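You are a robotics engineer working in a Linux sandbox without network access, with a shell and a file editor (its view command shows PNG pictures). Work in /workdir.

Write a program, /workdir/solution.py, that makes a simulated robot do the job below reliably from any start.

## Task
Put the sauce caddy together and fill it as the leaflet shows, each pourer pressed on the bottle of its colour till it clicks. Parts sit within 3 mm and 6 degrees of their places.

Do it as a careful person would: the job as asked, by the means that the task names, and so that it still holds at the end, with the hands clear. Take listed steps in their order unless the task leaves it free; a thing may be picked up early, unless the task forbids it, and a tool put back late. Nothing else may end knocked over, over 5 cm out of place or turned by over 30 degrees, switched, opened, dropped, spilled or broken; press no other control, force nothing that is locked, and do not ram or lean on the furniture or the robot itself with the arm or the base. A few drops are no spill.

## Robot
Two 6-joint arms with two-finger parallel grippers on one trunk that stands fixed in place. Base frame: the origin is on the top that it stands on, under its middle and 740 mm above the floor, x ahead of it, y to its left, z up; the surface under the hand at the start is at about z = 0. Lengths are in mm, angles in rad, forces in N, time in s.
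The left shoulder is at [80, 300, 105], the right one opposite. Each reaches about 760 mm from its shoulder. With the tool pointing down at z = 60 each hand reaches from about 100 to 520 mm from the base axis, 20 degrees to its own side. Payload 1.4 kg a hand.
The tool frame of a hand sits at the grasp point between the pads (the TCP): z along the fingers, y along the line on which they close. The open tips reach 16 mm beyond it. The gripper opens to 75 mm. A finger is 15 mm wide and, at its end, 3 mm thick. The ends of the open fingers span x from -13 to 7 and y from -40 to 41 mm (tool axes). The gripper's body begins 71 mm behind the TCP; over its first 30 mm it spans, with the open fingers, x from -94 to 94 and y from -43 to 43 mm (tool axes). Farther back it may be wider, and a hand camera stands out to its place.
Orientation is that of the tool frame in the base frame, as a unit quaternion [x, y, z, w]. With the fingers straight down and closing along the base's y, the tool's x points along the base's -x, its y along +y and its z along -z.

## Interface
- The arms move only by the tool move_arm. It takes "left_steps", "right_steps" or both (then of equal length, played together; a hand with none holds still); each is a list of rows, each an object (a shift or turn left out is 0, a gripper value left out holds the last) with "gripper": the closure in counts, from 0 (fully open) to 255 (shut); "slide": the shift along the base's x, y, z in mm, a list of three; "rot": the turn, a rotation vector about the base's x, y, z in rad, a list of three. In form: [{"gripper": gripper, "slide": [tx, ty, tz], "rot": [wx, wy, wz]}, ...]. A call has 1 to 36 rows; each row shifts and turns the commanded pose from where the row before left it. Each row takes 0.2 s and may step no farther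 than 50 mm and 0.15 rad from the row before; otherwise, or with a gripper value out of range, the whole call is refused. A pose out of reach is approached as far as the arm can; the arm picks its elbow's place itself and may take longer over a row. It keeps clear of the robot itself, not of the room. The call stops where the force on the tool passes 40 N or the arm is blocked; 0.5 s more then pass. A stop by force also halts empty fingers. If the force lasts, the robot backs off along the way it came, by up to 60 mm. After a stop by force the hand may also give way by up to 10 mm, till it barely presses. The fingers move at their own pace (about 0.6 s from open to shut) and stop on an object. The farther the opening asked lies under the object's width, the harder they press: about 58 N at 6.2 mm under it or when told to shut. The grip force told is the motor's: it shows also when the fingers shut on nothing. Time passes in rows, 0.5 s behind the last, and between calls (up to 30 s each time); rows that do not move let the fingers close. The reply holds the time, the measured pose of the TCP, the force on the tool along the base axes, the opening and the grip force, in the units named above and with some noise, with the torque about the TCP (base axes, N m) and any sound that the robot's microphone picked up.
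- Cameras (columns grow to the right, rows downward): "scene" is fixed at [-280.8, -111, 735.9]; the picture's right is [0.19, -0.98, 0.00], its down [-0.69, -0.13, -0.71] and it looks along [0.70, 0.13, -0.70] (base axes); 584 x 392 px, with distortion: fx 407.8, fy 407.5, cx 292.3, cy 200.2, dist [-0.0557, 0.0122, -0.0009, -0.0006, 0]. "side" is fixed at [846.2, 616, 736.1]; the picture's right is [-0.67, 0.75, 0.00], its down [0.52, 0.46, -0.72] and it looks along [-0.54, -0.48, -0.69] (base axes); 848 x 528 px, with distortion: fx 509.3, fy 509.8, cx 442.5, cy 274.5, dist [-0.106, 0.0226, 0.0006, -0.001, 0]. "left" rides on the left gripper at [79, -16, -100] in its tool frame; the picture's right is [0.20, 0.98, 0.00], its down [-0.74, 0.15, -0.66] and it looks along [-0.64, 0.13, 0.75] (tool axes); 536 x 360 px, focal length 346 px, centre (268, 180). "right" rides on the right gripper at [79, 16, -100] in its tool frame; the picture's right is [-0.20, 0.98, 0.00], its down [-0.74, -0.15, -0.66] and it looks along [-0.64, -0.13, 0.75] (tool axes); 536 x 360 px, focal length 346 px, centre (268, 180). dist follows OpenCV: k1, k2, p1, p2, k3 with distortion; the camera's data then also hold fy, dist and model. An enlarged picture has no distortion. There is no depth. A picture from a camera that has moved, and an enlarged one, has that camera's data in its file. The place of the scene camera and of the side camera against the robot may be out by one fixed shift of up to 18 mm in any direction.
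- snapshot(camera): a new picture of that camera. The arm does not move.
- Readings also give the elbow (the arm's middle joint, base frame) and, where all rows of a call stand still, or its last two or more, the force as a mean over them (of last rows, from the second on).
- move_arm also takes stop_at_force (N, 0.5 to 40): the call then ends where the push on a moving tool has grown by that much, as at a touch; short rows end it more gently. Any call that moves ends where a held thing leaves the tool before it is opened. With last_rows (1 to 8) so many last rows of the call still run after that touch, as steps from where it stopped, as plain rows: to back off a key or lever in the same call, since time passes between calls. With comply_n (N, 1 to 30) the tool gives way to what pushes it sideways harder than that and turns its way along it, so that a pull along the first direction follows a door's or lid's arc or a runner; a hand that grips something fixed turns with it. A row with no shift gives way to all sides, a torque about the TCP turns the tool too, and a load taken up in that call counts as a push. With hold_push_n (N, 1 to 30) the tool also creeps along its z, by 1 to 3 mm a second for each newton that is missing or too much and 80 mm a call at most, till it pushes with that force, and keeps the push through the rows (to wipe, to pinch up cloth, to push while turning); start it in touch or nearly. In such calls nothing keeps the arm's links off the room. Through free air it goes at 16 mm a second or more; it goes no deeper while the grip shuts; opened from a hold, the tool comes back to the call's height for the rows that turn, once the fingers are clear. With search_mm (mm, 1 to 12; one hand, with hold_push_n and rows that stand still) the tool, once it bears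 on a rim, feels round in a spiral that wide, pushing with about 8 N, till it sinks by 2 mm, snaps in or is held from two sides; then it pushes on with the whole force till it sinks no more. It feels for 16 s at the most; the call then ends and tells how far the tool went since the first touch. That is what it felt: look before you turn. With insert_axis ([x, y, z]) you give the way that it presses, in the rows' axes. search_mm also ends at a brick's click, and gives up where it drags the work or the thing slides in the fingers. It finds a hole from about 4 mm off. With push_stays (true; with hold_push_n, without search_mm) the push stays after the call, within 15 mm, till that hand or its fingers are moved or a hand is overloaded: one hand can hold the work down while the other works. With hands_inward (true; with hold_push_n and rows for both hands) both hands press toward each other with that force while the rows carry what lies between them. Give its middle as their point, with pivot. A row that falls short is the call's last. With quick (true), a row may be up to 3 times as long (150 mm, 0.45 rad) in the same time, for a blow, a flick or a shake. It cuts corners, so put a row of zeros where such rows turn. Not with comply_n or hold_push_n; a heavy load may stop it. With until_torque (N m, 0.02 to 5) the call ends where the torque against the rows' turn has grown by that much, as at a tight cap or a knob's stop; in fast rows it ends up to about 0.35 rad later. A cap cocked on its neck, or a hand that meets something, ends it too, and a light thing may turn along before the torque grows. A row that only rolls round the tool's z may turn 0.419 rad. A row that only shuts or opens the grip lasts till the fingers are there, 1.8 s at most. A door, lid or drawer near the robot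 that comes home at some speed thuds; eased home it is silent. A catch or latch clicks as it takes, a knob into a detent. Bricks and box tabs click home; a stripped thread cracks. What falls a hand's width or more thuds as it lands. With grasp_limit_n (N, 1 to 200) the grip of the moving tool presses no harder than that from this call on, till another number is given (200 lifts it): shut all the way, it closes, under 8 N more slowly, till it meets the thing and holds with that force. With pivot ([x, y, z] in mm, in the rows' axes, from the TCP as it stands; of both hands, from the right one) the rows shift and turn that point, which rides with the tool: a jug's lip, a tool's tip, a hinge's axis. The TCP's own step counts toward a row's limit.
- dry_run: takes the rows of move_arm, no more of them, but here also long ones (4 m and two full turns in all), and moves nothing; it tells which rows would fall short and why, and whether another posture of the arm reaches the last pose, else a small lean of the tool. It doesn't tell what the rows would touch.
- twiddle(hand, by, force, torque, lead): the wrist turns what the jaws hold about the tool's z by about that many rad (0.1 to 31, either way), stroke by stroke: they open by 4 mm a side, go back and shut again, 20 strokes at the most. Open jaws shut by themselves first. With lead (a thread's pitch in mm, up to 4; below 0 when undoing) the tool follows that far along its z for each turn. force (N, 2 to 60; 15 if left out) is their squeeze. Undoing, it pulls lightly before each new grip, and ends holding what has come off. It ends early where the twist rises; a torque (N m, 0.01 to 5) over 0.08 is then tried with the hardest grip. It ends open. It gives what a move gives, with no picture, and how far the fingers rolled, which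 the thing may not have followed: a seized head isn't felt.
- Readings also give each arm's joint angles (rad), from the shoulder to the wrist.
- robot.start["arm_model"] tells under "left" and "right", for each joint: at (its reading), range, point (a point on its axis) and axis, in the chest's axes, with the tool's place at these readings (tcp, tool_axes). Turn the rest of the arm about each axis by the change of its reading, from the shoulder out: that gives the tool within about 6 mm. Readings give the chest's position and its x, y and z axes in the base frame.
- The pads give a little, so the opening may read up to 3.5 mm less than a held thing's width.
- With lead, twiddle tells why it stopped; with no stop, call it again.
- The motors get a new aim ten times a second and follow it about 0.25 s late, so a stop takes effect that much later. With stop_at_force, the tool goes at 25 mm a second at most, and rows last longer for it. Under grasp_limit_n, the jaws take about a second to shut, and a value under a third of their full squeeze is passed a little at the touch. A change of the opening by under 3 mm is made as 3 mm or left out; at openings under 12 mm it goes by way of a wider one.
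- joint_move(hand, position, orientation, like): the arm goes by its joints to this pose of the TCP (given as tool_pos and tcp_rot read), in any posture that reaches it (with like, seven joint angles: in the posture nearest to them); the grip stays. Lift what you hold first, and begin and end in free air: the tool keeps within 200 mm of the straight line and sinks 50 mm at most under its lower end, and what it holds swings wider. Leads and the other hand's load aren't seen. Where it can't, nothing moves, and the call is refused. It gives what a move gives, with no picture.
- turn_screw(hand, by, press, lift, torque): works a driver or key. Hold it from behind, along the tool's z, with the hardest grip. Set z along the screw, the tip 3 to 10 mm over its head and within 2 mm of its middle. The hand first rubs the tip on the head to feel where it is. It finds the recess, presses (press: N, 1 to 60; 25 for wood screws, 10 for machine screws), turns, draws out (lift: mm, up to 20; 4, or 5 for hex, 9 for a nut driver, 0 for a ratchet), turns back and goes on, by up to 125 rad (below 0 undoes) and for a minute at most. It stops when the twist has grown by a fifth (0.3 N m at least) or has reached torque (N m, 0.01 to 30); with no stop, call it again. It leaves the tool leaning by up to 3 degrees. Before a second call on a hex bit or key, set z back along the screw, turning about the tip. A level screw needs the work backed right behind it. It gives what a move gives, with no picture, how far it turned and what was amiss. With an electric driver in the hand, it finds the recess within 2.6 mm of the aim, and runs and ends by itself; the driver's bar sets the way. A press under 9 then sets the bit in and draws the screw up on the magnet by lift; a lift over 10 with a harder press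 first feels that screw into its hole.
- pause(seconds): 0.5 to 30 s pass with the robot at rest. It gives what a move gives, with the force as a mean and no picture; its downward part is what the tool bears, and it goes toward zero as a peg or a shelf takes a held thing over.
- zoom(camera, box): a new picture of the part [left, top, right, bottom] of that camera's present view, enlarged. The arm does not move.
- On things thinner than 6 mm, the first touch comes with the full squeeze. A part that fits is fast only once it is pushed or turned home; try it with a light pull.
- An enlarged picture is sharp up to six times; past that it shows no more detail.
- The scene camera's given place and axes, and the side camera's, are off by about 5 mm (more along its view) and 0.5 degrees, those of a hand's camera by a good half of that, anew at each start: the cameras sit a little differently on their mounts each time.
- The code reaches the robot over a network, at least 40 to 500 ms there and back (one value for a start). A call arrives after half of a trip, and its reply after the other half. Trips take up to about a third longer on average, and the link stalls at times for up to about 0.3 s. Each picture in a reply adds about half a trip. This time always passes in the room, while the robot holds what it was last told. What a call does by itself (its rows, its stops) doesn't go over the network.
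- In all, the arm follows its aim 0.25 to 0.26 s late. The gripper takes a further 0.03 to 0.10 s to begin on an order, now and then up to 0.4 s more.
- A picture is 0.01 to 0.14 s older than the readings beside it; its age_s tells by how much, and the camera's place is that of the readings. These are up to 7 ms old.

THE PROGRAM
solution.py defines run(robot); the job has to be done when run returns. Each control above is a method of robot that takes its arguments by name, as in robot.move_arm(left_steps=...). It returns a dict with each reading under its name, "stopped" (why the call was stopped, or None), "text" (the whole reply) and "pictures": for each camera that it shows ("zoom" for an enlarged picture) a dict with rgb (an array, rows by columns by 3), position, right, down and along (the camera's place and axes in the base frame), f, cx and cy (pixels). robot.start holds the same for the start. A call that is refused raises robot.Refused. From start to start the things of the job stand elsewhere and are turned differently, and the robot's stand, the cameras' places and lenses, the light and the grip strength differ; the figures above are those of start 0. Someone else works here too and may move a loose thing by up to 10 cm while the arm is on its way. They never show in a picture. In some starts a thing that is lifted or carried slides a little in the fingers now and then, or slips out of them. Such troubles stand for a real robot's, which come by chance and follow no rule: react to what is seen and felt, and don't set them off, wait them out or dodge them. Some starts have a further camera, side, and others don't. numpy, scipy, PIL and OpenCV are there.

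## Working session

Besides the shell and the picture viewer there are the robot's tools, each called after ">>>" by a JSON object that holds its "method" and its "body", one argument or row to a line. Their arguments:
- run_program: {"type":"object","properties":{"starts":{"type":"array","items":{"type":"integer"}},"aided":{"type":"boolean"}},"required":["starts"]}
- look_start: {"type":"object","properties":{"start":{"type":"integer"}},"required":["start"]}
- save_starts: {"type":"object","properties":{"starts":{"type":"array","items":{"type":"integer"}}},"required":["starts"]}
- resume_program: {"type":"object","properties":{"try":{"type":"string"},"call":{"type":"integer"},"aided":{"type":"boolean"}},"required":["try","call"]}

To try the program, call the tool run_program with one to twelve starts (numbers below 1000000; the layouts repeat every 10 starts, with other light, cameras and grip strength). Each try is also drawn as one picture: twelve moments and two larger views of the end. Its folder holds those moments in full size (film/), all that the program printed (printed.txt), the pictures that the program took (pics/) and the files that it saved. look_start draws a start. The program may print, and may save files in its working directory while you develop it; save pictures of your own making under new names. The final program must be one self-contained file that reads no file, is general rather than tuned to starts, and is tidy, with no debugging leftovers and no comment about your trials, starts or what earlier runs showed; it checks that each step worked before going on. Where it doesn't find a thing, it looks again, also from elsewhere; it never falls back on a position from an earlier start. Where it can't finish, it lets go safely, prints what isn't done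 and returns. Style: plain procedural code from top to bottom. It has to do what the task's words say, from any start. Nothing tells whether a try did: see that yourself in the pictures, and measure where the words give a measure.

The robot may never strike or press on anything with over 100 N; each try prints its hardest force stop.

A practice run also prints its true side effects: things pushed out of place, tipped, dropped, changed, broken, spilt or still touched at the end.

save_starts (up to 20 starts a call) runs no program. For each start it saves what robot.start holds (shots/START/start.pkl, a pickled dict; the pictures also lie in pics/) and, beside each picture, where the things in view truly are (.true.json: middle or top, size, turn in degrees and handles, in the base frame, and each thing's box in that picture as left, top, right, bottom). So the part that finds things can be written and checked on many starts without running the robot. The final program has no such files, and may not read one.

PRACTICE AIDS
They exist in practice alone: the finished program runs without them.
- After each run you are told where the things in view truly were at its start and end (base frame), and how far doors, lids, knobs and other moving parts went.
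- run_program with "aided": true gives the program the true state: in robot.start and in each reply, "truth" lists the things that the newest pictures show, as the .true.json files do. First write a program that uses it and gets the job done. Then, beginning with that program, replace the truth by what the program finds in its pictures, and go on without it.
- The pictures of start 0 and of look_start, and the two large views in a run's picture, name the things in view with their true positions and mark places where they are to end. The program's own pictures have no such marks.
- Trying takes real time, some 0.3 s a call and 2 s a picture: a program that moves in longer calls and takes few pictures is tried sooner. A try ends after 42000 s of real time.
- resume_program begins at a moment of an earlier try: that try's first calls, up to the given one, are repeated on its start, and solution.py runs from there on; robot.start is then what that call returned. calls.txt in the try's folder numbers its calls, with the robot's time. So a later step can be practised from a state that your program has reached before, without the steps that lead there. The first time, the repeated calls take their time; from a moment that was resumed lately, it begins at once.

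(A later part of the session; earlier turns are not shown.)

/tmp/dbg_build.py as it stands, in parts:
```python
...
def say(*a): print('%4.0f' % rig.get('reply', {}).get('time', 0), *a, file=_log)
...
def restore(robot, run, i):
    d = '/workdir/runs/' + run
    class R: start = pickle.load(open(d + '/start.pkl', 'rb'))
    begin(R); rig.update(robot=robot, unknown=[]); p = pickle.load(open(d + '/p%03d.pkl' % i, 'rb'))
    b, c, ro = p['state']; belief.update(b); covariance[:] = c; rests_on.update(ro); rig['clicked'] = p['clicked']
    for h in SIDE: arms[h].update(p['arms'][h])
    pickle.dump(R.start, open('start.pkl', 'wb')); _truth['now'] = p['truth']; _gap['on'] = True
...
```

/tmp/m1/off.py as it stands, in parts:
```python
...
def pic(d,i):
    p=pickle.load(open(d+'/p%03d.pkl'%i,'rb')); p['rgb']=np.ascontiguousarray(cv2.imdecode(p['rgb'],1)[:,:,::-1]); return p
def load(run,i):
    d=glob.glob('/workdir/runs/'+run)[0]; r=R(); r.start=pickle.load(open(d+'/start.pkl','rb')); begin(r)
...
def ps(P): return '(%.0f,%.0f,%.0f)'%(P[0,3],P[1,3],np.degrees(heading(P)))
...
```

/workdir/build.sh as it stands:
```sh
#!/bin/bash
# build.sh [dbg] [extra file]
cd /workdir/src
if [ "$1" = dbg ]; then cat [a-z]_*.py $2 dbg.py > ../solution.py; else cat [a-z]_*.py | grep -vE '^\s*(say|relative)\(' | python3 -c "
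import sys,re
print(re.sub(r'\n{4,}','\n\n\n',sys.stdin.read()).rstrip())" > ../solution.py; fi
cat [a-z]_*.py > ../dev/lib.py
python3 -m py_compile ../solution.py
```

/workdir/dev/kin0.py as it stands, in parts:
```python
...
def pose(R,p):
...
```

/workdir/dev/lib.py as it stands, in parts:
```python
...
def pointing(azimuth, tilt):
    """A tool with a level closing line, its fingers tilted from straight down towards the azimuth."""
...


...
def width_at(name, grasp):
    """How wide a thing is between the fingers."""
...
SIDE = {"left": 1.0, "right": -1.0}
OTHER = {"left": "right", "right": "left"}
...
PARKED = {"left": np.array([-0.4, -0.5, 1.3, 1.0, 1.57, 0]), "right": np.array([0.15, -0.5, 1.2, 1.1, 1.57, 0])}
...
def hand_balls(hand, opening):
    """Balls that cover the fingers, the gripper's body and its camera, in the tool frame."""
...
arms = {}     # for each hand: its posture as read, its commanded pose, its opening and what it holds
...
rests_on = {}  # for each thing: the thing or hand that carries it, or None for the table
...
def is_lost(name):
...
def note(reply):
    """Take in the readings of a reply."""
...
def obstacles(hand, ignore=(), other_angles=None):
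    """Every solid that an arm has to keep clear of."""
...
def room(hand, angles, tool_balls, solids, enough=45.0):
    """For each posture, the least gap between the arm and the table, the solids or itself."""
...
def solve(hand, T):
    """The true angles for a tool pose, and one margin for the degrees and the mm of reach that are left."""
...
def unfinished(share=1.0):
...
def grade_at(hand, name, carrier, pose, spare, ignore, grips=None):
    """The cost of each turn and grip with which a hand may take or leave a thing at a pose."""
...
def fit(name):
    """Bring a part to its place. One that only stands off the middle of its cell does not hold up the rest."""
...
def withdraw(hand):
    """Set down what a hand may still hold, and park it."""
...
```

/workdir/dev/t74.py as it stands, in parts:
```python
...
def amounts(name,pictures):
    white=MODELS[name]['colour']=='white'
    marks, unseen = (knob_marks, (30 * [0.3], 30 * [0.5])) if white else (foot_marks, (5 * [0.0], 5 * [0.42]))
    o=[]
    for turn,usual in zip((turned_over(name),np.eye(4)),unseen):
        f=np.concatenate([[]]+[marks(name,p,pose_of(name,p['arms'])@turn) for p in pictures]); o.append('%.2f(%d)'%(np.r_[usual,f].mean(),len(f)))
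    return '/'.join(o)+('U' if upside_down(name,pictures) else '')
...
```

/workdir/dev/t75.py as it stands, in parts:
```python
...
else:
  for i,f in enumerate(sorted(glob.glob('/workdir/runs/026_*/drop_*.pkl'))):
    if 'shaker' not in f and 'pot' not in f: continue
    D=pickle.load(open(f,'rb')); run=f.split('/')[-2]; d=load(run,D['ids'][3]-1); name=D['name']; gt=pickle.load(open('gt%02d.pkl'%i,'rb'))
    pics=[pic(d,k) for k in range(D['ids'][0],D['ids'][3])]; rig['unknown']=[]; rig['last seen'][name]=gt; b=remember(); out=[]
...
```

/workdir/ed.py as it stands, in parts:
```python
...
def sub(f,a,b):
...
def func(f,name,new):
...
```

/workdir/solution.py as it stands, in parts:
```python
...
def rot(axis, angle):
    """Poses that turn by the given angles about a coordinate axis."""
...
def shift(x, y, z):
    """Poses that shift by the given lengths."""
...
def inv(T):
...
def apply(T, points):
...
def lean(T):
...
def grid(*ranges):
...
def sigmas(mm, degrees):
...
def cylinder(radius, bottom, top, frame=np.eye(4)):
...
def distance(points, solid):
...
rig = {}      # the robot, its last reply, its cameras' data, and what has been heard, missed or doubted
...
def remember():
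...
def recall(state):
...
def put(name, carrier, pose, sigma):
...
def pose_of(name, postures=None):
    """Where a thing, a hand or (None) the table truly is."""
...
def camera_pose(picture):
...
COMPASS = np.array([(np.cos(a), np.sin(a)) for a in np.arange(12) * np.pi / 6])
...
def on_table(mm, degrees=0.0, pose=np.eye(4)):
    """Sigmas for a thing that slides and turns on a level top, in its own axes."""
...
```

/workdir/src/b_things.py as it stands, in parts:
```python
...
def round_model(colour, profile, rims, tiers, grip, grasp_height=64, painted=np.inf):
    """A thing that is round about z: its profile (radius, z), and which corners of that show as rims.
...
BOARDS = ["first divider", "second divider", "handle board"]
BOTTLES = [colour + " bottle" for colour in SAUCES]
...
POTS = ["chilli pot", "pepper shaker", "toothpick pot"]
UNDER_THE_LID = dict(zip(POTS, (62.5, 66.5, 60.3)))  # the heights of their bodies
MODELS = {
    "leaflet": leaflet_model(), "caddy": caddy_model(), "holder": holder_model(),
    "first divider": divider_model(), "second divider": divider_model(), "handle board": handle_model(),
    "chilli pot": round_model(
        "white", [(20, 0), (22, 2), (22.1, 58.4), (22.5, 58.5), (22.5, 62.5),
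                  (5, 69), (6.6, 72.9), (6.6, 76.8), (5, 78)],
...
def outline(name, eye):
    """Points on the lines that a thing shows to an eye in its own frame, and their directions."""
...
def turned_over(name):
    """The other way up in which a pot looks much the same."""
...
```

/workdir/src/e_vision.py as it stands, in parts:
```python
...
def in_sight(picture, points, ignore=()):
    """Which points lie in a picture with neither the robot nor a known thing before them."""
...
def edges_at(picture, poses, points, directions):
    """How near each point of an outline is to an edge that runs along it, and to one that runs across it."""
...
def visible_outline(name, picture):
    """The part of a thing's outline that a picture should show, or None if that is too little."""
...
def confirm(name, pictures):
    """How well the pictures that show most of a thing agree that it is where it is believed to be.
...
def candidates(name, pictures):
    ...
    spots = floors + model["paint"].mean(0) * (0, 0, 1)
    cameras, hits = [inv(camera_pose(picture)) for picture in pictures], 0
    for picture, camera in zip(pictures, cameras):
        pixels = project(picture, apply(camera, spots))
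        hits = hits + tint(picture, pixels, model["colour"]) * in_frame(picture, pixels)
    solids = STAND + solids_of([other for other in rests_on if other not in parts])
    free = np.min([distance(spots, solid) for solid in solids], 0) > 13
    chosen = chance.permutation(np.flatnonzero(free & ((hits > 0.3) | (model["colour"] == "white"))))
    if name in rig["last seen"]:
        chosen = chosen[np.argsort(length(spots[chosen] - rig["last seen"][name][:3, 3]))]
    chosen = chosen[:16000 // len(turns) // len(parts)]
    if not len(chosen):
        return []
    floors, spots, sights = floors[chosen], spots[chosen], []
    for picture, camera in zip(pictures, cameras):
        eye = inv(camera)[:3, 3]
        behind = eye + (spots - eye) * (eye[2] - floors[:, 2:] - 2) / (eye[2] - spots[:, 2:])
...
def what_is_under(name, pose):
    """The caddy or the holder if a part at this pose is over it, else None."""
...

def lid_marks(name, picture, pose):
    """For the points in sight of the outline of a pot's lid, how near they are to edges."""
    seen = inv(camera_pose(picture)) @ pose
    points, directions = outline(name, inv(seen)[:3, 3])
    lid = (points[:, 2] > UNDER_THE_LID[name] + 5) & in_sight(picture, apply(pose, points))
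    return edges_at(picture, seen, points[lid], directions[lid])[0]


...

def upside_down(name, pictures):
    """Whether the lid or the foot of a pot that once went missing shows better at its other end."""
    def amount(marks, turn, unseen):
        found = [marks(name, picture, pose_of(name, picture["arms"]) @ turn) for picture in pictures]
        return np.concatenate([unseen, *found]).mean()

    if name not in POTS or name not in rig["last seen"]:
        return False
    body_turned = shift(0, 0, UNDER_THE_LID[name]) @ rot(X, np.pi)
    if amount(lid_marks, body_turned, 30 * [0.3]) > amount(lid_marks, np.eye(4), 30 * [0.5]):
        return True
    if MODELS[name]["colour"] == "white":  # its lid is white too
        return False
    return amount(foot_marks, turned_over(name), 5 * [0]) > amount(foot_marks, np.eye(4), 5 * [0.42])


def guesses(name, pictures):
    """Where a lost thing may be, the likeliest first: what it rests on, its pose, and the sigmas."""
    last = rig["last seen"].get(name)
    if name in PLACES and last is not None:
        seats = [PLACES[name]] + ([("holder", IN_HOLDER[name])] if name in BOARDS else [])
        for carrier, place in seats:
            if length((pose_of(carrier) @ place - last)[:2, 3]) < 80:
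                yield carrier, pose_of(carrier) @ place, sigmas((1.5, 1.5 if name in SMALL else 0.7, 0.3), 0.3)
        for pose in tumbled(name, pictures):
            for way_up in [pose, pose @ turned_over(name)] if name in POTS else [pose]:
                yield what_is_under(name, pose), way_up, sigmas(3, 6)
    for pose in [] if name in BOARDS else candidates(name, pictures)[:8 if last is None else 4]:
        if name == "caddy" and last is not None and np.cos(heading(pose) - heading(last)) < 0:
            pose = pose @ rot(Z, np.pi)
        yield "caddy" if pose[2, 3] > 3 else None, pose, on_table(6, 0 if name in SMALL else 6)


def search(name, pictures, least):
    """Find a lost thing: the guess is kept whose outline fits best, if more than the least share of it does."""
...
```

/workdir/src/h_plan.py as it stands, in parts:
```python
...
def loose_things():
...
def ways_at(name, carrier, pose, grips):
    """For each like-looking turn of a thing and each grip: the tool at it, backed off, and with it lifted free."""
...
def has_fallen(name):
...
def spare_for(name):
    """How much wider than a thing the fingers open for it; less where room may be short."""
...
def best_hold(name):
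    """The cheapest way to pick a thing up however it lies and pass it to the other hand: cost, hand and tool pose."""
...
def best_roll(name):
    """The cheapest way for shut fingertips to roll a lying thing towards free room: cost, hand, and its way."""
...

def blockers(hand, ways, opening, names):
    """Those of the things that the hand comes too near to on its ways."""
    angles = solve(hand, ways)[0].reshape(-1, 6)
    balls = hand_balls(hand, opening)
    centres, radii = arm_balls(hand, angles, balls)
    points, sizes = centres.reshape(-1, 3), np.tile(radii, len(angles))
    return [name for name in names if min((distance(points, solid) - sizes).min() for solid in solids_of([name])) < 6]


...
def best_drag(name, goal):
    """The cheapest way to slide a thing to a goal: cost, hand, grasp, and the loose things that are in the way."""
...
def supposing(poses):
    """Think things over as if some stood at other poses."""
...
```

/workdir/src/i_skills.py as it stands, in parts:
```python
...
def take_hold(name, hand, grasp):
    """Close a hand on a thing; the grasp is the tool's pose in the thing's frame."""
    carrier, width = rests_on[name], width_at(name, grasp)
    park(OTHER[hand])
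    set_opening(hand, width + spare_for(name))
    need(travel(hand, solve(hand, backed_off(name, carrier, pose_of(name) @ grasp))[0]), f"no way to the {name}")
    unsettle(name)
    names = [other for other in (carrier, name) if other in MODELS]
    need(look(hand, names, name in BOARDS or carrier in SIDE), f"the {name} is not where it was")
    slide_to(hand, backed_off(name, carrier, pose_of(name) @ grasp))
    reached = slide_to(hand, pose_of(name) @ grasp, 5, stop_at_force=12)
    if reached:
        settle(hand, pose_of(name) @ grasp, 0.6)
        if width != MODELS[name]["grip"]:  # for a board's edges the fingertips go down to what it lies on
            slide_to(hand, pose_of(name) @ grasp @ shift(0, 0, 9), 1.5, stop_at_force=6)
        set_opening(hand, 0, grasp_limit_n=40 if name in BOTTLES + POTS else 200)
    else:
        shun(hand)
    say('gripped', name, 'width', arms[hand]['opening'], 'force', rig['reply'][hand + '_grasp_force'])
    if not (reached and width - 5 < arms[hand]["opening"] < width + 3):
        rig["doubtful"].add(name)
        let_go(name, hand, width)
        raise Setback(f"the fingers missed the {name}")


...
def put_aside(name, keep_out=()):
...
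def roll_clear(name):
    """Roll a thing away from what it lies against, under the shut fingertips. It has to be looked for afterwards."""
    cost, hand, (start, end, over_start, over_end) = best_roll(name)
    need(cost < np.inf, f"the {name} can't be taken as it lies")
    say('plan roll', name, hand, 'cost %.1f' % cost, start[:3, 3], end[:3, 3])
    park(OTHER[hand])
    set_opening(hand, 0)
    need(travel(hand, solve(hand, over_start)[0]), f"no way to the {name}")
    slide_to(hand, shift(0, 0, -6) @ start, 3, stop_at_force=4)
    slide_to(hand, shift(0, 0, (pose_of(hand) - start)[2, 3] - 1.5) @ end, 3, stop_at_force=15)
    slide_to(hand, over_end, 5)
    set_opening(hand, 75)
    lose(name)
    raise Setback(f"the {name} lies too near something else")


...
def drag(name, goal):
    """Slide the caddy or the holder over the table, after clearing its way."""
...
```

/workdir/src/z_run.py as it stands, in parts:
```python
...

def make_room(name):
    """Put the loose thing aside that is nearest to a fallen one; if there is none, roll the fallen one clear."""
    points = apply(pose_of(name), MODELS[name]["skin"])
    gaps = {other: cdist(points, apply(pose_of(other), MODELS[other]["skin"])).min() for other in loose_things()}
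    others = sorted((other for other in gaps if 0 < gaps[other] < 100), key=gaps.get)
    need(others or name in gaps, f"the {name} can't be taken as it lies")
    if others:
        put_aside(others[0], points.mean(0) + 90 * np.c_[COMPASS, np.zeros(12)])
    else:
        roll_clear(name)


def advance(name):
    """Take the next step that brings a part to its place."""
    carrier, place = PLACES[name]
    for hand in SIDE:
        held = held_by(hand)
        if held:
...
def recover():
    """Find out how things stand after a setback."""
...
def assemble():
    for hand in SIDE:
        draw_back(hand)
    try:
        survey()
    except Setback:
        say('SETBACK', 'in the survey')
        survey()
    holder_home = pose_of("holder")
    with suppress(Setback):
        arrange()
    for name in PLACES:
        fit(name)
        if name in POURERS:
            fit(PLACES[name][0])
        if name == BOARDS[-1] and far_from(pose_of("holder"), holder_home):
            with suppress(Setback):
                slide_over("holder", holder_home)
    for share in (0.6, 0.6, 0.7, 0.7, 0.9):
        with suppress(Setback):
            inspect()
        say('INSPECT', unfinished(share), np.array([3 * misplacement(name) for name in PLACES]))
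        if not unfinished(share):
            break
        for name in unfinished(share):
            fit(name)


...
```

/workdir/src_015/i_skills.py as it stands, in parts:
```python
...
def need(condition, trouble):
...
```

View /workdir/m.png

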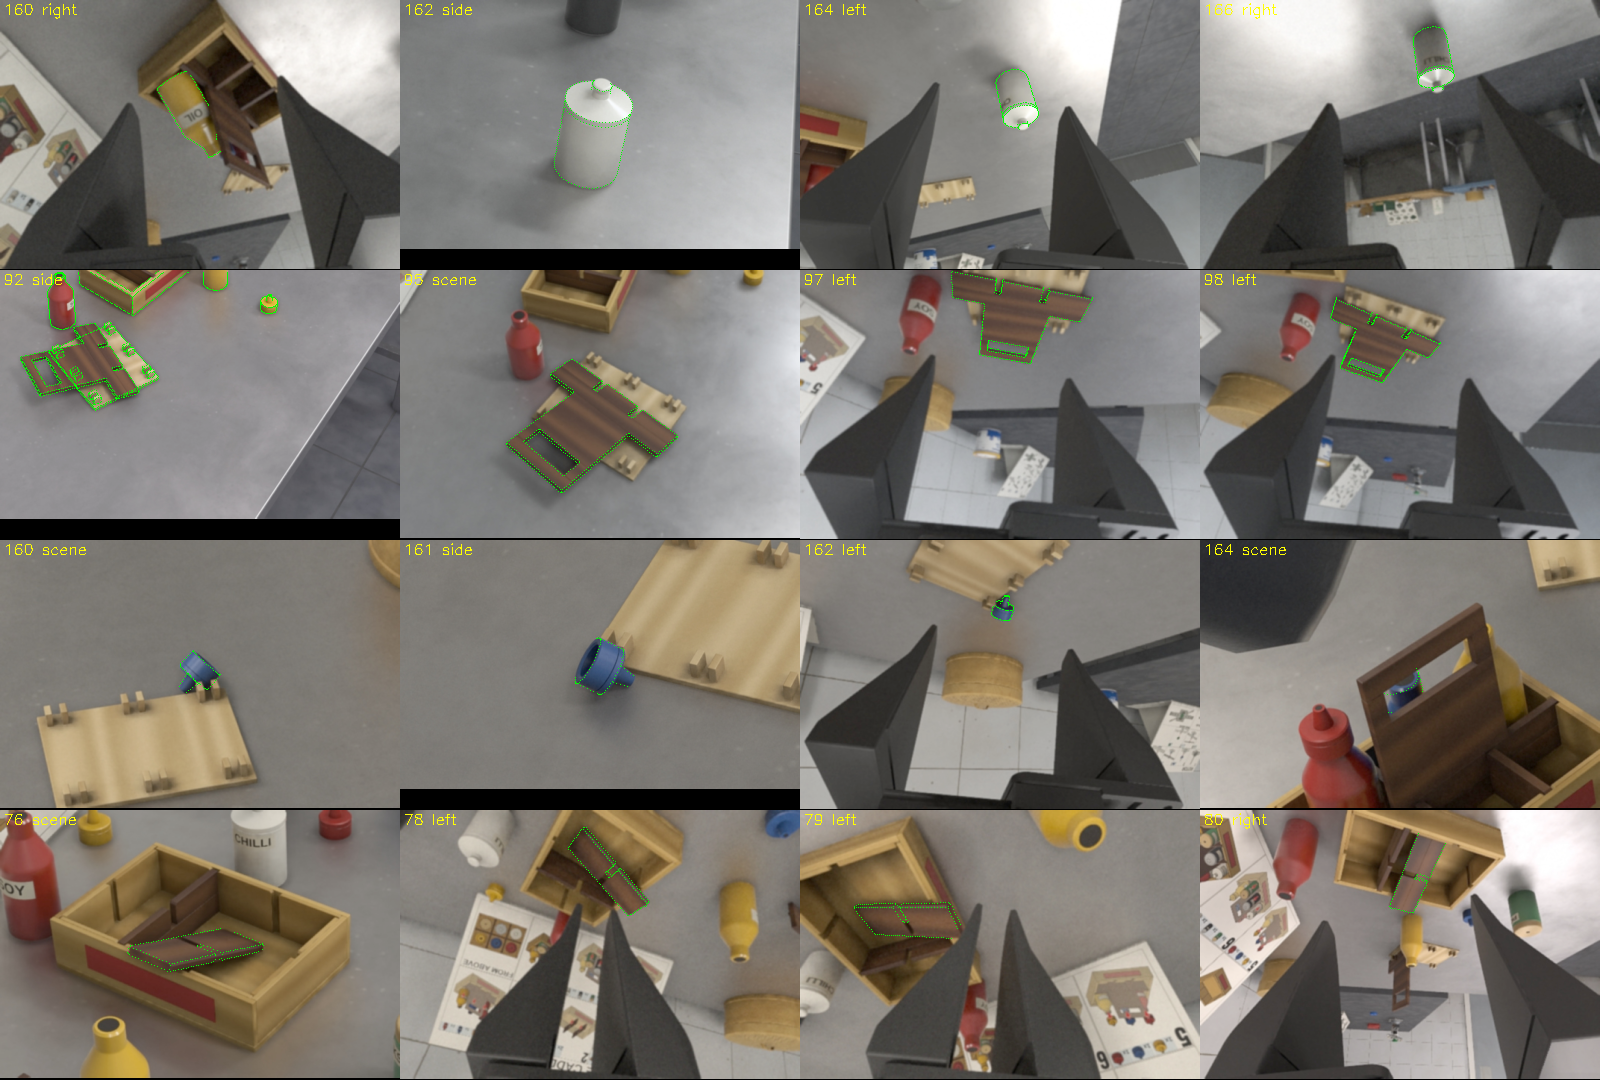

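```bash
cd /workdir; sed -n '20,133p;152,222p' src/b_things.py | grep -vE '^\s*$' | awk '/def (caddy|holder|leaflet)_model/{skip=1;next} /^def |^[A-Z]/{skip=0} !skip'
```

```text
    """The edges of a polygon in x and z, drawn out along y."""
    lines = []
    for (x0, z0), (x1, z1) in zip(corners, corners[1:] + corners[:1]):
        lines += [((x0, y, z0), (x1, y, z1)) for y in (front, back)] + [((x0, front, z0), (x0, back, z0))]
    return lines
def rectangle(half, bottom, top):
    return [(-half, bottom), (half, bottom), (half, top), (-half, top)]
def mirrored(corners):
    return corners + [(-x, z) for x, z in reversed(corners)]
def angular_model(colour, lines, solids, skin, grasps, grip, turns):
    return dict(colour=colour, edges=along(lines, 3), solids=solids, skin=skin, paint=skin,
                grasps=np.array(grasps), grip=grip, turns=rot(Z, np.arange(turns) * 2 * np.pi / turns))
def round_model(colour, profile, rims, tiers, grip, grasp_height=64, painted=np.inf):
    """A thing that is round about z: its profile (radius, z), and which corners of that show as rims.
    By its grasps it can be set in its place, with the fingertips above the caddy's rim;
    its holds are for picking it up however it lies.
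    """
    angle, (radius, _, shoulder) = np.arange(8) * np.pi / 4, tiers[0]
    skin = np.vstack([np.c_[r * np.cos(angle), r * np.sin(angle), np.full(8, z)]
                      for r, bottom, top in tiers for z in np.linspace(bottom, top, int((top - bottom) / 20) + 2)])
    grasps = shift(0, 0, grasp_height) @ pointing(0, np.radians(np.arange(-40, 61, 10)))
    height, tilt = grid(np.arange(8, shoulder - 7, 15), range(-165, 181, 15)).T
    holds = shift(0, 0, height) @ pointing(0, np.radians(tilt)) @ shift(0, 0, radius - 25)
    return dict(colour=colour, profile=np.array(profile, float), rims=rims, solids=[cylinder(*tier) for tier in tiers],
                skin=skin, paint=skin[skin[:, 2] < painted], grasps=grasps, grip=grip, holds=holds,
                turns=rot(Z, np.arange(36) * np.pi / 18))
def board_model(outlines, solids, skin, places, across):
    """A board is grasped by its faces at places (x, z, least tilt, most tilt).
    It can also be held so upside down, or, lying flat, by its edges at the given x.
    """
    grasps = [shift(x, 0, z) @ pointing(0, np.radians(tilt))
              for x, z, least, most in places for tilt in range(least, most + 1, 5)]
    x, side, tilt = grid(across, (-1, 1), np.radians(range(-30, 31, 10))).T
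    by_edges = shift(x, 1 - 16 * np.cos(tilt) - 7 * abs(np.sin(tilt)), 20.4) @ rot(X, np.pi / 2) @ pointing(0, tilt)
    holds = [grasps, shift(0, 0, skin[:, 2].max()) @ rot(X, np.pi) @ grasps, by_edges @ rot(Z, (side > 0) * np.pi)]
    lines = [line for corners in outlines for line in prism(corners, -3, 3)]
    return dict(angular_model("walnut", lines, solids, skin, grasps, 6, 2), holds=np.concatenate(holds))
def divider_model():
    outlines = [mirrored([(59, 0.9), (59, 39.9), (4, 39.9), (4, 20.2)])]
    solids = [box((-59, -3, 0), (59, 3, 20)), box((-59, -3, 0), (-4, 3, 40)), box((4, -3, 0), (59, 3, 40))]
    skin = grid(np.linspace(-59, 59, 9), (-3, 3), (0, 20, 40))
    places = [(-42, 35, 0, 55), (-22, 33, -20, 55), (20, 33, -20, 20)]
    return board_model(outlines, solids, skin, places, (-42, -20, 20, 42))
def handle_model():
    corners = [(25.5, 0.9), (25.5, 19.7), (33.6, 19.7), (33.6, 0.9), (88.5, 0.9), (88.5, 39.6), (45, 39.6), (45, 150)]
    solids = [box((-25.5, -3, 0), (25.5, 3, 20)), box((-88, -3, 20), (88, 3, 40)), box((-45, -3, 20), (45, 3, 110)),
              box((-45, -3, 136), (45, 3, 150))]
    for s in (-1, 1):
        solids += [box((33.5 * s, -3, 0), (88 * s, 3, 40)), box((33 * s, -3, 100), (45 * s, 3, 150))]
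    skin = np.vstack([grid(np.linspace(-88, 88, 11), (-3, 3), (0, 20, 40)),
                      grid(np.linspace(-45, 45, 6), (-3, 3), (60, 80, 100, 150)), grid((-45, 45), (-3, 3), [125])])
    places = [(-37, 65, 55, 65), (-37, 80, 40, 70), (-37, 95, 15, 80), (0, 143, -20, 60)]
    return board_model([mirrored(corners), rectangle(33.2, 110, 135.7)], solids, skin, places, (-64, 64))
SAUCES = ("red", "blue", "yellow")
BOARDS = ["first divider", "second divider", "handle board"]
BOTTLES = [colour + " bottle" for colour in SAUCES]
    MODELS[sauce + " bottle"] = round_model(
        sauce, [(20, 0), (21.9, 2), (21.9, 66.7), (9.9, 88.8), (10, 102.5), (8.5, 104.2), (6.75, 104.2)],
        [1, 4, 6], [(22, 0, 67), (18, 67, 74), (14, 74, 81), (10, 81, 102.5)], 44)
    MODELS[sauce + " pourer"] = round_model(
        sauce, [(14, 0), (14.5, 0.3), (14.55, 15.8), (13, 16.9), (5.9, 16.9), (3.5, 30.2), (2, 30.2)],
        [1, 2, 6], [(14.5, 0, 16), (3.7, 16, 30)], 29, grasp_height=19)
# Where the boards stand in their holder, and where the leaflet puts each part: (on what, pose).
# The caddy's label is on its -y side.
IN_HOLDER = dict(zip(BOARDS, shift(0, (-60, 0, 60), 5)))
SLOTS = shift((-29.5, 29.5), 0, 6) @ rot(Z, np.pi / 2)
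PLACES = {"first divider": ("caddy", SLOTS[0]), "second divider": ("caddy", SLOTS[1]),
          "handle board": ("caddy", shift(0, 0, 6))}
PLACES.update({name: ("caddy", shift(x, 29.5, 6)) for name, x in zip(BOTTLES, (-59, 0, 59))})
PLACES.update({name: (bottle, shift(0, 0, 91.5)) for name, bottle in zip(POURERS, BOTTLES)})
PLACES.update({name: ("caddy", shift(x, -29.5, 6)) for name, x in zip(POTS, (-59, 0, 59))})
def outline(name, eye):
    """Points on the lines that a thing shows to an eye in its own frame, and their directions."""
    model = MODELS[name]
    if "edges" in model:
        return model["edges"]
    lines, bearing, profile = [], np.arctan2(eye[1], eye[0]), model["profile"]
    radius, height = profile[:-1].T
    flare, rise = np.diff(profile, axis=0).T
    # A stretch of the profile faces the eye where the cosine of the angle from the bearing is above its graze.
    grazes = (radius + flare * (eye[2] - height) / np.maximum(rise, 1e-6)) / length(eye[:2])
    for k, graze in enumerate(grazes):
        if rise[k] > 4 and abs(graze) < 1:
            for a in bearing + np.arccos(graze) * np.array([-1, 1]):
                lines.append([(r * np.cos(a), r * np.sin(a), z) for r, z in profile[k:k + 2]])
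        r, z = profile[k + 1]
        angle = np.linspace(0, 2 * np.pi, int(2.5 * r) + 12)
        rim = np.c_[r * np.cos(bearing + angle), r * np.sin(bearing + angle), np.full(len(angle), z)]
        facing = np.cos((angle[1:] + angle[:-1]) / 2)[:, None] > grazes[k:k + 2]
        shown = facing.any(1) if k + 1 in model["rims"] else facing[:, -1] & ~facing[:, 0]
        lines += list(zip(rim[:-1][shown], rim[1:][shown]))
    return along(lines, 2)
@lru_cache(maxsize=None)
def contours(name):
    """For each of the elevations, 60 points of a thing's outline as seen from there, and their directions."""
    views = [outline(name, 300 * np.array([np.cos(elevation), 0, np.sin(elevation)])) for elevation in ELEVATIONS]
    return np.array([[part[np.linspace(0, len(part) - 1, 60).astype(int)] for part in view] for view in views])
@lru_cache(maxsize=None)
def shell(name):
    """Points spread just under the coloured surface of a thing."""
    model = MODELS[name]
    points = grid(*[np.arange(low + 1.5, high, 3) for low, high in zip(model["paint"].min(0), model["paint"].max(0))])
    depth = -np.min([distance(points, solid) for solid in model["solids"]], 0)
    return chance.permutation(points[(depth > 1) & (depth < 5)])[:80]
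def turned_over(name):
    """The other way up in which a pot looks much the same."""
    height = max(pose[2, 3] + half[2] for pose, half, _ in MODELS[name]["solids"] if half[0] > 15)
    return shift(0, 0, height) @ rot(X, np.pi)
def width_at(name, grasp):
    """How wide a thing is between the fingers."""
    return 39 if name in BOARDS and abs(grasp[2, 1]) > 0.5 else MODELS[name]["grip"]
```

```bash
cd /workdir; cat > e_tmp.py <<'E'
from ed import *
func('e_vision.py','lid_marks','''def top_marks(name, picture, pose):
    """For the points in sight of the outline of a pot's lid or a divider's notch, how near they are to edges."""
    seen = inv(camera_pose(picture)) @ pose
    points, directions = outline(name, inv(seen)[:3, 3])
    x, _, z = points.T
    top = z > BODY_HEIGHTS[name] + 5 if name in POTS else (abs(x) < 6) & (z > 24) & (z < 39)
    top &= in_sight(picture, apply(pose, points))
    return edges_at(picture, seen, points[top], directions[top])[0]
''')
func('e_vision.py','upside_down','''def upside_down(name, pictures):
    """Whether the top or the foot of a thing that once went missing shows better at its other end."""
    def amount(marks, turn, unseen):
        found = [marks(name, picture, pose_of(name, picture["arms"]) @ turn) for picture in pictures]
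        return np.concatenate([unseen, *found]).mean()

    if name not in BODY_HEIGHTS or name not in rig["last seen"]:
        return False
    body_turned = shift(0, 0, BODY_HEIGHTS[name]) @ rot(X, np.pi)
    if amount(top_marks, body_turned, 30 * [0.3]) > amount(top_marks, np.eye(4), 30 * [0.5]):
        return True
    if MODELS[name]["colour"] in ("white", "walnut"):  # these are of one colour all over
        return False
    return amount(foot_marks, turned_over(name), 5 * [0]) > amount(foot_marks, np.eye(4), 5 * [0.42])
''')
sub('b_things.py','''UNDER_THE_LID = dict(zip(POTS, (62.5, 66.5, 60.3)))  # the heights of their bodies
''','''BODY_HEIGHTS = dict(zip(POTS + BOARDS[:2], (62.5, 66.5, 60.3, 40.8, 40.8)))  # of what looks alike upside down
''')
sub('b_things.py','The other way up in which a pot looks much the same.','The other way up in which a pot or a divider looks much the same.')
sub('e_vision.py','[pose, pose @ turned_over(name)] if name in POTS else [pose]','[pose, pose @ turned_over(name)] if name in BODY_HEIGHTS else [pose]')
E
python3 e_tmp.py; ./build.sh dbg; cp solution_031.py solution.py; cd dev; cat > t76.py <<'E'
# notch test on fallen dividers
import sys
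from off import *
lib.say=lambda *a:None; lib.close_ups=lambda n:[]
def amounts(name,pictures):
    o=[]
    for turn in (shift(0,0,40.8)@rot(X,np.pi),np.eye(4)):
        f=np.concatenate([[]]+[top_marks(name,p,pose_of(name,p['arms'])@turn) for p in pictures]); o.append('%.2f(%d)'%(f.mean() if len(f) else 0,len(f)))
    return '/'.join(o)+('U' if upside_down(name,pictures) else ' ')
def cases():
    for i,f in enumerate(sorted(glob.glob('/workdir/runs/026_*/drop_*.pkl'))):
        if 'divider' in f:
            D=pickle.load(open(f,'rb')); d=load(f.split('/')[-2],D['ids'][3]-1)
            yield i,D['name'],pickle.load(open('gt%02d.pkl'%i,'rb')),[pic(d,k) for k in range(D['ids'][0],D['ids'][3])]
    n='second divider'; d=load('036_start222',82); gt=pose_of(n)@turned_over(n); d=load('036_start222',81); yield -1,n,gt,[pic(d,k) for k in range(62,82)]
for j,(i,name,gt,pics) in enumerate(cases()):
    if j%2!=int(sys.argv[1]): continue
    rig['unknown']=[]; rig['last seen'][name]=gt; b=remember(); out=[]
    for P in (gt,gt@turned_over(name)):
        c=what_is_under(name,P); put(name,c,inv(pose_of(c))@P,sigmas(3,6)); views=[p for p in pics if visible_outline(name,p)]
        s=confirm(name,views); out.append('%.2f %s'%(s or 0,amounts(name,views))); recall(b)
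    res=[]
    for seed in range(3):
        ok=search(name,pics,0.69)
        res.append('-' if not ok else 'ok' if lean(inv(gt)@pose_of(name))<0.3 else 'REV' if lean(inv(gt)@pose_of(name))>2.8 else '??'); recall(b)
    print('%2d'%i,'%2.0f'%np.degrees(lean(gt)),*out,' '.join(res),sep=' | ',flush=True)
E
cd ..; timeout 570 ./two.sh t76.py
```

```text
 1 | 26 | 0.79 0.30(100)/0.91(150)  | 0.74 0.89(102)/0.29(139)U | ok ok ok
 9 |  5 | 0.81 0.39(120)/0.90(180)  | 0.78 0.88(122)/0.40(162)U | ok ok ok
 4 | 90 | 0.80 0.10(100)/0.91(155)  | 0.61 0.80(103)/0.36(149)U | ok ok ok
-1 | 90 | 0.82 0.13(80)/0.91(105)  | 0.72 0.92(80)/0.15(112)U | ok ok ok
```

```bash
cd /workdir/dev; cat > t77.py <<'E'
from off import *
def why(run,i,n,holds=None,width=None):
    d=load(run,i); rig['unknown']=[]; P=pose_of(n); print(run,n,P[:3,3],'axis',P[:3,2],rests_on[n])
    holds=MODELS[n]['holds'] if holds is None else holds
    for h in SIDE:
        ways=ways_at(n,rests_on[n],P,holds); ang,m=solve(h,ways); m=m.min(-1); ok=m>1.5
        if not ok.any(): print(h,'unreachable',m.max()); continue
        balls=hand_balls(h,(width or width_at(n,holds[0]))+spare_for(n))
        g=room(h,ang[ok].reshape(-1,6),balls,obstacles(h,[n],PARKED[OTHER[h]]),15).reshape(ok.sum(),-1)
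        k=g.min(1).argmax(); print(h,'reachable',ok.sum(),'of',ok.size,'best gaps',g[k],'tool z',ways[ok][k,0,:3,2],'at',ways[ok][k,0,:3,3],'blockers',blockers(h,ways[ok][k],(width or 44)+spare_for(n),[o for o in rests_on if o!=n and not is_lost(o)]))
if __name__=='__main__':
    why('036_start223',167,'yellow bottle')
    neck=shift(0,0,95)@pointing(0,np.radians(np.arange(-120,121,15)))
    why('036_start223',167,'yellow bottle',neck,20)
    why('036_start228',166,'blue pourer')
    why('036_start227',99,'handle board')
E
python3 t77.py; grep -n "def spare_for" -A4 ../src/*.py | cut -d- -f3-;  grep -n "def has_fallen" -A4 ../src/*.py | cut -d- -f3-; grep -n "^SPARE" ../src/*.py; sed -n 76,118p ../src/h_plan.py
```

```text
036_start223 yellow bottle [ 300.16 -113.33   35.71] axis [0.58 0.34 0.74] caddy
left reachable 368 of 3456 best gaps [-4.27 -3.29 -3.27] tool z [ 0.39 -0.19 -0.9 ] at [ 312.41 -105.02   55.41] blockers ['caddy', 'handle board']
right reachable 295 of 3456 best gaps [-1.32  1.75  1.77] tool z [ 0.23  0.81 -0.55] at [ 321.65 -102.94   65.43] blockers ['caddy', 'second divider', 'handle board']
036_start223 yellow bottle [ 300.16 -113.33   35.71] axis [0.58 0.34 0.74] caddy
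left reachable 79 of 612 best gaps [-6.98 -3.24 -1.91] tool z [ 0.15 -0.25 -0.96] at [355.59 -81.3  105.9 ] blockers ['handle board', 'blue bottle']
right reachable 62 of 612 best gaps [3.5  7.23 7.23] tool z [ 0.62  0.66 -0.44] at [355.59 -81.3  105.9 ] blockers ['handle board', 'blue bottle']
036_start228 blue pourer [706.52 395.21  21.25] axis [-0.67  0.42 -0.61] None
left reachable 48 of 864 best gaps [-4.11  8.46 -2.56] tool z [ 0.71  0.14 -0.69] at [693.66 397.05  23.61] blockers ['holder']
right unreachable 0.009991471582751493
036_start227 handle board [    0.     0. -5000.] axis [0. 0. 1.] None
left unreachable 0.005
right unreachable 0.005
../src/h_plan.py:80:def spare_for(name):
    """How much wider than a thing the fingers open for it; less where room may be short."""
    if in_its_cell(name):
        return SPARE_TO_LET_GO - 2 * (misplacement(name) > 1)
    return SPARE_TO_LET_GO + 2 if rests_on[name] in ["caddy", *BOTTLES] or has_fallen(name) else SPARE_TO_TAKE
../src/h_plan.py:76:def has_fallen(name):
    return rests_on[name] not in SIDE and lean(pose_of(name)) > 0.1


def spare_for(name):
../src/f_motion.py:3:SPARE_TO_TAKE, SPARE_TO_LET_GO = 22, 8  # how much wider than a thing the fingers open
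def has_fallen(name):
    return rests_on[name] not in SIDE and lean(pose_of(name)) > 0.1


def spare_for(name):
    """How much wider than a thing the fingers open for it; less where room may be short."""
    if in_its_cell(name):
        return SPARE_TO_LET_GO - 2 * (misplacement(name) > 1)
    return SPARE_TO_LET_GO + 2 if rests_on[name] in ["caddy", *BOTTLES] or has_fallen(name) else SPARE_TO_TAKE


def arm_work(starts, goals):
    """What it costs to swing an arm from each of some postures to each of others."""
    return 0.1 * cdist(starts, goals)


def best_transfer(name, carrier, place, ignore=()):
    """The cheapest way for one hand to bring a thing to a place on a carrier: cost, hand, and its ways at both ends."""
    best = (np.inf, None, None, None)
    for hand in SIDE:
        taking, take_ways = grade_at(hand, name, rests_on[name], pose_of(name), spare_for(name), ignore)
        usable = np.flatnonzero(taking.min(0) < best[0])
        if not len(usable):
            continue
        grasps = MODELS[name]["grasps"][usable]
        leaving, leave_ways = grade_at(hand, name, carrier, pose_of(carrier) @ place, SPARE_TO_LET_GO, ignore, grasps)
        for k in range(len(usable)):
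            takes, leaves = take_ways[:, usable[k]], leave_ways[:, k]
            work = arm_work(solve(hand, takes[:, 0])[0], solve(hand, leaves[:, 0])[0])
            totals = taking[:, usable[k], None] + leaving[:, k] + work
            first, last = np.unravel_index(totals.argmin(), totals.shape)
            if totals[first, last] < best[0]:
                best = (totals[first, last], hand, takes[first], leaves[last])
    return best


def hand_gaps(name, giver, hold, grasps):
    """How near the hands come to each other while one takes a thing, by each of the grasps, from the other's hold."""
    sets = []
    for hand, tools in ((giver, hold[None]), (OTHER[giver], grasps)):
        balls = hand_balls(hand, width_at(name, tools[0]) + SPARE_TO_TAKE / 2)
        sets.append((apply(tools, balls[:, :3]), balls[:, 3] + 2))
    (giving, giving_radii), (taking, taking_radii) = sets
```

```bash
cd /workdir; grep -n "def best_drag" -A26 src/h_plan.py | cut -d- -f2-; grep -n "def far_from" -A4 src/*.py | cut -d- -f3-; cat > e_tmp.py <<'E'
from ed import *
sub('b_things.py','def round_model(colour, profile, rims, tiers, grip, grasp_height=64, painted=np.inf):','def round_model(colour, profile, rims, tiers, grip, grasp_height=64, painted=np.inf, necks=()):')
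sub('b_things.py','''grid(np.arange(8, shoulder - 7, 15), range(-165, 181, 15)).T''','''grid([*np.arange(8, shoulder - 7, 15), *necks], range(-165, 181, 15)).T''')
sub('b_things.py','''(10, 81, 102.5)], 44)''','''(10, 81, 102.5)], 44, necks=[95])''')
func('b_things.py','width_at','''def width_at(name, grasp):
    """How wide a thing is between the fingers."""
    if name in BOTTLES and grasp[2, 3] > 85:
        return 20
    return 39 if name in BOARDS and abs(grasp[2, 1]) > 0.5 else MODELS[name]["grip"]
''')
sub('i_skills.py','''        if width != MODELS[name]["grip"]:  # for a board's edges the fingertips go down to what it lies on''','''        if width > MODELS[name]["grip"]:  # for a board's edges the fingertips go down to what it lies on''')
sub('h_plan.py','''def blockers(''','''def best_shift(name, carrier):
    """Where to slide the caddy or the holder so that a thing lying on it or beside it can be taken: cost and pose."""
    before, best = remember(), (np.inf, None)
    for goal in shift(*np.vstack([40 * COMPASS, 90 * COMPASS]).T, 0) @ pose_of(carrier):
        cost, _, _, others = best_drag(carrier, goal)
        if cost < best[0] and name not in others:
            put(carrier, None, goal, on_table(1))
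            best = min(best, (cost + best_hold(name)[0], goal), key=lambda option: option[0])
            recall(before)
    return best


def blockers(''')
E
python3 e_tmp.py; ./build.sh dbg; cp solution_031.py solution.py; cd dev; cat > t78.py <<'E'
import sys,time
from off import *
lib.say=lambda *a:None
C=[('036_start223',167,'yellow bottle','caddy'),('036_start228',166,'blue pourer','holder'),('036_start227',100,'handle board','holder'),('035_start25',3,'chilli pot','caddy')]
for run,i,n,c in C[int(sys.argv[1])::2]:
    load(run,i)
    while is_lost(n): i+=1; load(run,i)
    rig['unknown']=[]; t=time.process_time(); h=best_hold(n); print(run,i,pic(glob.glob('../runs/'+run)[0],i)['call'],n,rests_on[n],'hold',h[:2],h[2] is not None and (inv(pose_of(n))@h[2])[:3,3])
    cost,g=best_shift(n,c); print('  shift',cost,ps(pose_of(c)),g is not None and ps(g),'cpu %.0f'%(time.process_time()-t))
E
cd ..; timeout 570 ./two.sh t78.py
```

```text
232:def best_drag(name, goal):
    """The cheapest way to slide a thing to a goal: cost, hand, grasp, and the loose things that are in the way."""
    poses, points = swept(name, goal)
    parts, loose, model = [name] + carried_by(name), loose_things(), MODELS[name]
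    fixed = STAND + solids_of([other for other in rests_on if other not in parts + loose])
    gaps = np.min([distance(points, solid) for solid in fixed], 0).reshape(len(poses), -1).min(1)
    best = (np.inf, None, None, [])
    if gaps[1:].min() < min(15, gaps[0] - 1):
        return best
    under = [other for other in loose if distance(points, cylinder(22, 0, 200, pose_of(other))).min() < 14]
    tools = poses[::2] @ model["grasps"][:, None]
    ways = np.concatenate([tools, backed_off(name, None, tools[:, [0, -1]])], 1)
    opening = model["grip"] + SPARE_TO_TAKE
    for hand in SIDE:
        costs = grade(hand, ways, opening, obstacles(hand, parts + loose, PARKED[OTHER[hand]]))
        costs += grade(hand, ways[:, [0, -2]], opening, solids_of(carried_by(name))) / 2
        for k in np.argsort(costs)[:6]:
            if costs[k] < best[0]:
                others = sorted({*under, *blockers(hand, ways[k], opening, loose)})
                if costs[k] + DETOUR * len(others) < best[0]:
                    best = (costs[k] + DETOUR * len(others), hand, model["grasps"][k], others)
    return best


@contextmanager
def supposing(poses):
    """Think things over as if some stood at other poses."""
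src/h_plan.py:310:def far_from(pose, home):
    step = between(home, pose)
    return length(step[:2]) > 38 or abs(step[5]) > 0.4


036_start223 167 515 yellow bottle caddy hold (np.float64(16.620633713425175), 'right') [-2.6  1.5 95. ]
  shift 15.744987774502691 (346,-50,-146) (424,-5,-146) cpu 18
036_start227 100 226 handle board holder hold (inf, None) False
  shift 4.02126893162978 (630,61,156) (585,139,156) cpu 2
036_start228 166 472 blue pourer None hold (inf, None) False
  shift inf (608,395,-139) False cpu 1
035_start25 23 61 chilli pot None hold (np.float64(6.181894422718828), 'right') [2.6 1.5 8. ]
  shift 2.134930358936047 (379,62,109) (334,140,109) cpu 38
```

```bash
cd /workdir; grep -n "def supposing" -A12 src/h_plan.py | cut -d- -f2-; cat > e_tmp.py <<'E'
from ed import *
func('h_plan.py','best_shift','')
sub('h_plan.py','''    under = [other for other in loose if distance(points, cylinder(22, 0, 200, pose_of(other))).min() < 14]
''','''    standing = [other for other in loose if not has_fallen(other)]
    under = [other for other in standing if distance(points, cylinder(22, 0, 200, pose_of(other))).min() < 14]
''')
sub('h_plan.py','''def far_from(''','''def best_shift(name, carrier):
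    """Where to slide the caddy or the holder so that a thing lying on it or beside it can be taken: cost and pose."""
    best = (np.inf, None)
    for goal in shift(*np.vstack([40 * COMPASS, 90 * COMPASS]).T, 0) @ pose_of(carrier):
        cost, _, _, others = best_drag(carrier, goal)
        if cost < best[0] and name not in others:
            with supposing({carrier: goal}):
                best = min(best, (cost + best_hold(name)[0], goal), key=lambda option: option[0])
    return best


def far_from(''')
func('z_run.py','make_room','''def make_room(name):
    """Clear the way to a fallen thing: put a loose neighbour aside, roll it clear, or slide the caddy or the holder."""
    points, loose = apply(pose_of(name), MODELS[name]["skin"]), loose_things()
    gaps = {other: cdist(points, apply(pose_of(other), MODELS[other]["skin"])).min()
            for other in loose + ["caddy", "holder"] if other != name}
    near = sorted((other for other in gaps if gaps[other] < 100), key=gaps.get)
    for other in near:
        if other in loose:
            return put_aside(other, points.mean(0) + 90 * np.c_[COMPASS, np.zeros(12)])
    if name in loose and best_roll(name)[0] < np.inf:
        return roll_clear(name)
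    goal = best_shift(name, near[0])[1] if near else None
    need(goal is not None, f"the {name} can't be taken as it lies")
    rig["doubtful"].add(name)
    drag(near[0], goal)
    return recover()
''')
sub('i_skills.py','''    cost, hand, (start, end, over_start, over_end) = best_roll(name)
    need(cost < np.inf, f"the {name} can't be taken as it lies")
    say('plan roll', name, hand, 'cost %.1f' % cost, start[:3, 3], end[:3, 3])''','''    _, hand, (start, end, over_start, over_end) = best_roll(name)
    say('plan roll', name, hand, start[:3, 3], end[:3, 3])''')
sub('z_run.py','''        if name == BOARDS[-1] and far_from(pose_of("holder"), holder_home):''','''        if name not in BOARDS[:2] and far_from(pose_of("holder"), holder_home):''')
E
python3 e_tmp.py; ./build.sh dbg; cp solution_031.py solution.py; timeout 570 ./two.sh t78.py
```

```text
269:def supposing(poses):
    """Think things over as if some stood at other poses."""
    kept = dict(belief), dict(rests_on)
    belief.update(poses)
    try:
        yield
    finally:
        belief.update(kept[0])
        rests_on.update(kept[1])


def rehearse(caddy_pose, holder_pose, limit=np.inf):
    """What the whole job would cost with the caddy and the holder at these poses."""
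036_start223 167 515 yellow bottle caddy hold (np.float64(16.620633713425175), 'right') [-2.6  1.5 95. ]
  shift 15.744987774502691 (346,-50,-146) (424,-5,-146) cpu 19
036_start227 100 226 handle board holder hold (inf, None) False
  shift 4.02126893162978 (630,61,156) (585,139,156) cpu 2
036_start228 166 472 blue pourer None hold (inf, None) False
  shift inf (608,395,-139) False cpu 2
035_start25 23 61 chilli pot None hold (np.float64(6.181894422718828), 'right') [2.6 1.5 8. ]
  shift 2.1104005807783595 (379,62,109) (302,107,109) cpu 53
```

```bash
cd /workdir/dev; cat > t79.py <<'E'
from off import *
lib.say=lambda *a:None
load('036_start228',166); rig['unknown']=[]; n='blue pourer'
for goal in shift(*np.vstack([40 * COMPASS[::2], 90 * COMPASS[::2]]).T, 0) @ pose_of('holder'):
    r=best_drag('holder',goal)
    with supposing({'holder':goal}): print(ps(goal),'%.1f'%r[0],r[1],r[3],'hold %.1f'%best_hold(n)[0])
print(best_roll(n)[0])
E
python3 t79.py
```

```text
(648,395,-139) 0.6 left [] hold inf
(628,430,-139) 0.5 left [] hold inf
(588,430,-139) 0.5 left [] hold inf
(568,395,-139) 0.5 left [] hold inf
(588,361,-139) 0.5 left [] hold inf
(628,361,-139) 0.5 left [] hold inf
(698,395,-139) 1.1 left [] hold inf
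(653,473,-139) 0.7 left [] hold inf
(563,473,-139) 0.5 left [] hold inf
(518,395,-139) 0.7 left [] hold inf
(563,317,-139) 0.5 left [] hold inf
(653,317,-139) 0.7 left [] hold inf
inf
```

```bash
cd /workdir/dev; cat > t79.py <<'E'
from off import *
lib.say=lambda *a:None
load('036_start228',166); rig['unknown']=[]; n='blue pourer'
with supposing({'holder':shift(-90,0,0)@pose_of('holder')}):
    holds=MODELS[n]['holds']; h='left'
    costs,ways=grade_at(h,n,None,pose_of(n),spare_for(n),(),holds); print('finite',np.isfinite(costs).sum(),costs.min())
    ang,m=solve(h,ways); ok=m.min(-1)>1.5; balls=hand_balls(h,29+spare_for(n))
    g=room(h,ang[ok].reshape(-1,6),balls,obstacles(h,[n],PARKED[OTHER[h]]),15).reshape(ok.sum(),-1)
    for k in np.argsort(-g.min(1))[:4]: print(g[k],ways[ok][k,0,:3,2],ways[ok][k,0,:3,1],ways[ok][k,0,2,3],m[ok][k])
    print(pose_of(n)); print(apply(pose_of(n),MODELS[n]['skin'])[:,2].min())
E
python3 t79.py; grep -n "^def room" -A16 ../src/f_motion.py | cut -d- -f2-; grep -n "^STAND\|^FEET\|^TABLE" -A1 ../src/*.py | cut -c1-200
```

```text
finite 0 inf
[ 0.68  8.46 10.69] [ 0.71  0.14 -0.69] [0.2  0.9  0.39] 23.610717069709477 [14.4   7.3  13.12]
[-1.46 15.   13.33] [ 0.73  0.3  -0.61] [0.07 0.86 0.5 ] 22.788236939630966 [21.19 16.01 20.25]
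[-8.87 14.36 -4.88] [ 0.75 -0.28 -0.6 ] [0.43 0.89 0.13] 22.64031251222486 [17.54 11.54 16.46]
[-9.94 15.    0.06] [ 0.74  0.44 -0.51] [-0.05  0.8   0.6 ] 21.770816787703357 [24.7  20.84 24.07]
[[  0.53   0.52  -0.67 706.52]
 [  0.85  -0.33   0.42 395.21]
 [ -0.01  -0.79  -0.61  21.25]
 [  0.     0.     0.     1.  ]]
0.0029382764362679836
102:def room(hand, angles, tool_balls, solids, enough=45.0):
    """For each posture, the least gap between the arm and the table, the solids or itself."""
    centres, radii = arm_balls(hand, angles, tool_balls)
    upper, links = len(LINK_BALLS[0]), sum(map(len, LINK_BALLS))
    own = length(centres[:, :upper, None] - centres[:, None, links::3]) - radii[:upper, None] - radii[links::3]
    points, sizes = centres[:, upper - 2:].reshape(-1, 3), np.tile(radii[upper - 2:], len(angles))
    gaps = points[:, 2] - sizes
    gaps = np.minimum(gaps + 6 * ((gaps > 2) & (sizes < 3.5)), enough)  # fingertips may come close to the table
    low, high = points.min(0), points.max(0)
    for solid in solids:
        middle, extent = solid[0][:3, 3], abs(solid[0][:3, :3]) @ solid[1] + enough
        if (middle - extent < high + 46).all() and (middle + extent > low - 46).all():
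            near = np.flatnonzero(points[:, 2] - sizes < middle[2] + extent[2])
            near = near[(abs(points[near, :2] - middle[:2]) < extent[:2] + sizes[near, None]).all(1)]
            gaps[near] = np.minimum(gaps[near], distance(points[near], solid) - sizes[near])
    gaps = np.minimum(gaps.reshape(len(angles), -1).min(1), own.min((1, 2)))
    if arms[hand]["stopped at"]:
../src/c_arms.py:15:STAND = [cylinder(50, 0, 90), cylinder(24, 0, 620, shift(0, 0, 64) @ rot(Y, -0.303)),
../src/c_arms.py-16-         cylinder(75, 640, 780, shift(-150, 0, 0))]
../src/c_arms.py:17:FEET = []
../src/c_arms.py-18-for mounting in shift(65, (300, -300), 0):
--
../src/e_vision.py:24:TABLE = grid(np.arange(-160, 840, 8), np.arange(-470, 620, 8), [0])
../src/e_vision.py-25-
```

```bash
cd /workdir; cat > src/extra_resume.py <<'E'


# ---- DEV: go on from a saved picture of an earlier try
def run(robot):
    where, i, name = {223: ('036_start223', 167, 'yellow bottle'), 227: ('036_start227', 100, 'handle board')}[_S]
    restore(robot, where, i)
    note(robot.pause(seconds=0.5)); rig['last seen'][name] = pose_of(name)
    for h in SIDE: arms[h]['aim'] = arms[h]['read']
    try:
        fit(name)
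    except Setback as s:
        say('FAILED', s)
    for h in SIDE: withdraw(h)
    print(unfinished())
E
./build.sh dbg extra_resume.py; sed -n '513,518p' runs/036_start223/calls.txt; sed -n '224,229p' runs/036_start227/calls.txt
```

```text
513 759.3 s snapshot
514 769.2 s move_arm
515 769.3 s zoom
516 769.5 s zoom
517 769.7 s zoom
518 769.9 s zoom
224 339.8 s move_arm
225 342.7 s move_arm
226 342.8 s snapshot
227 343.8 s move_arm
228 346.3 s move_arm
229 347.1 s move_arm
```

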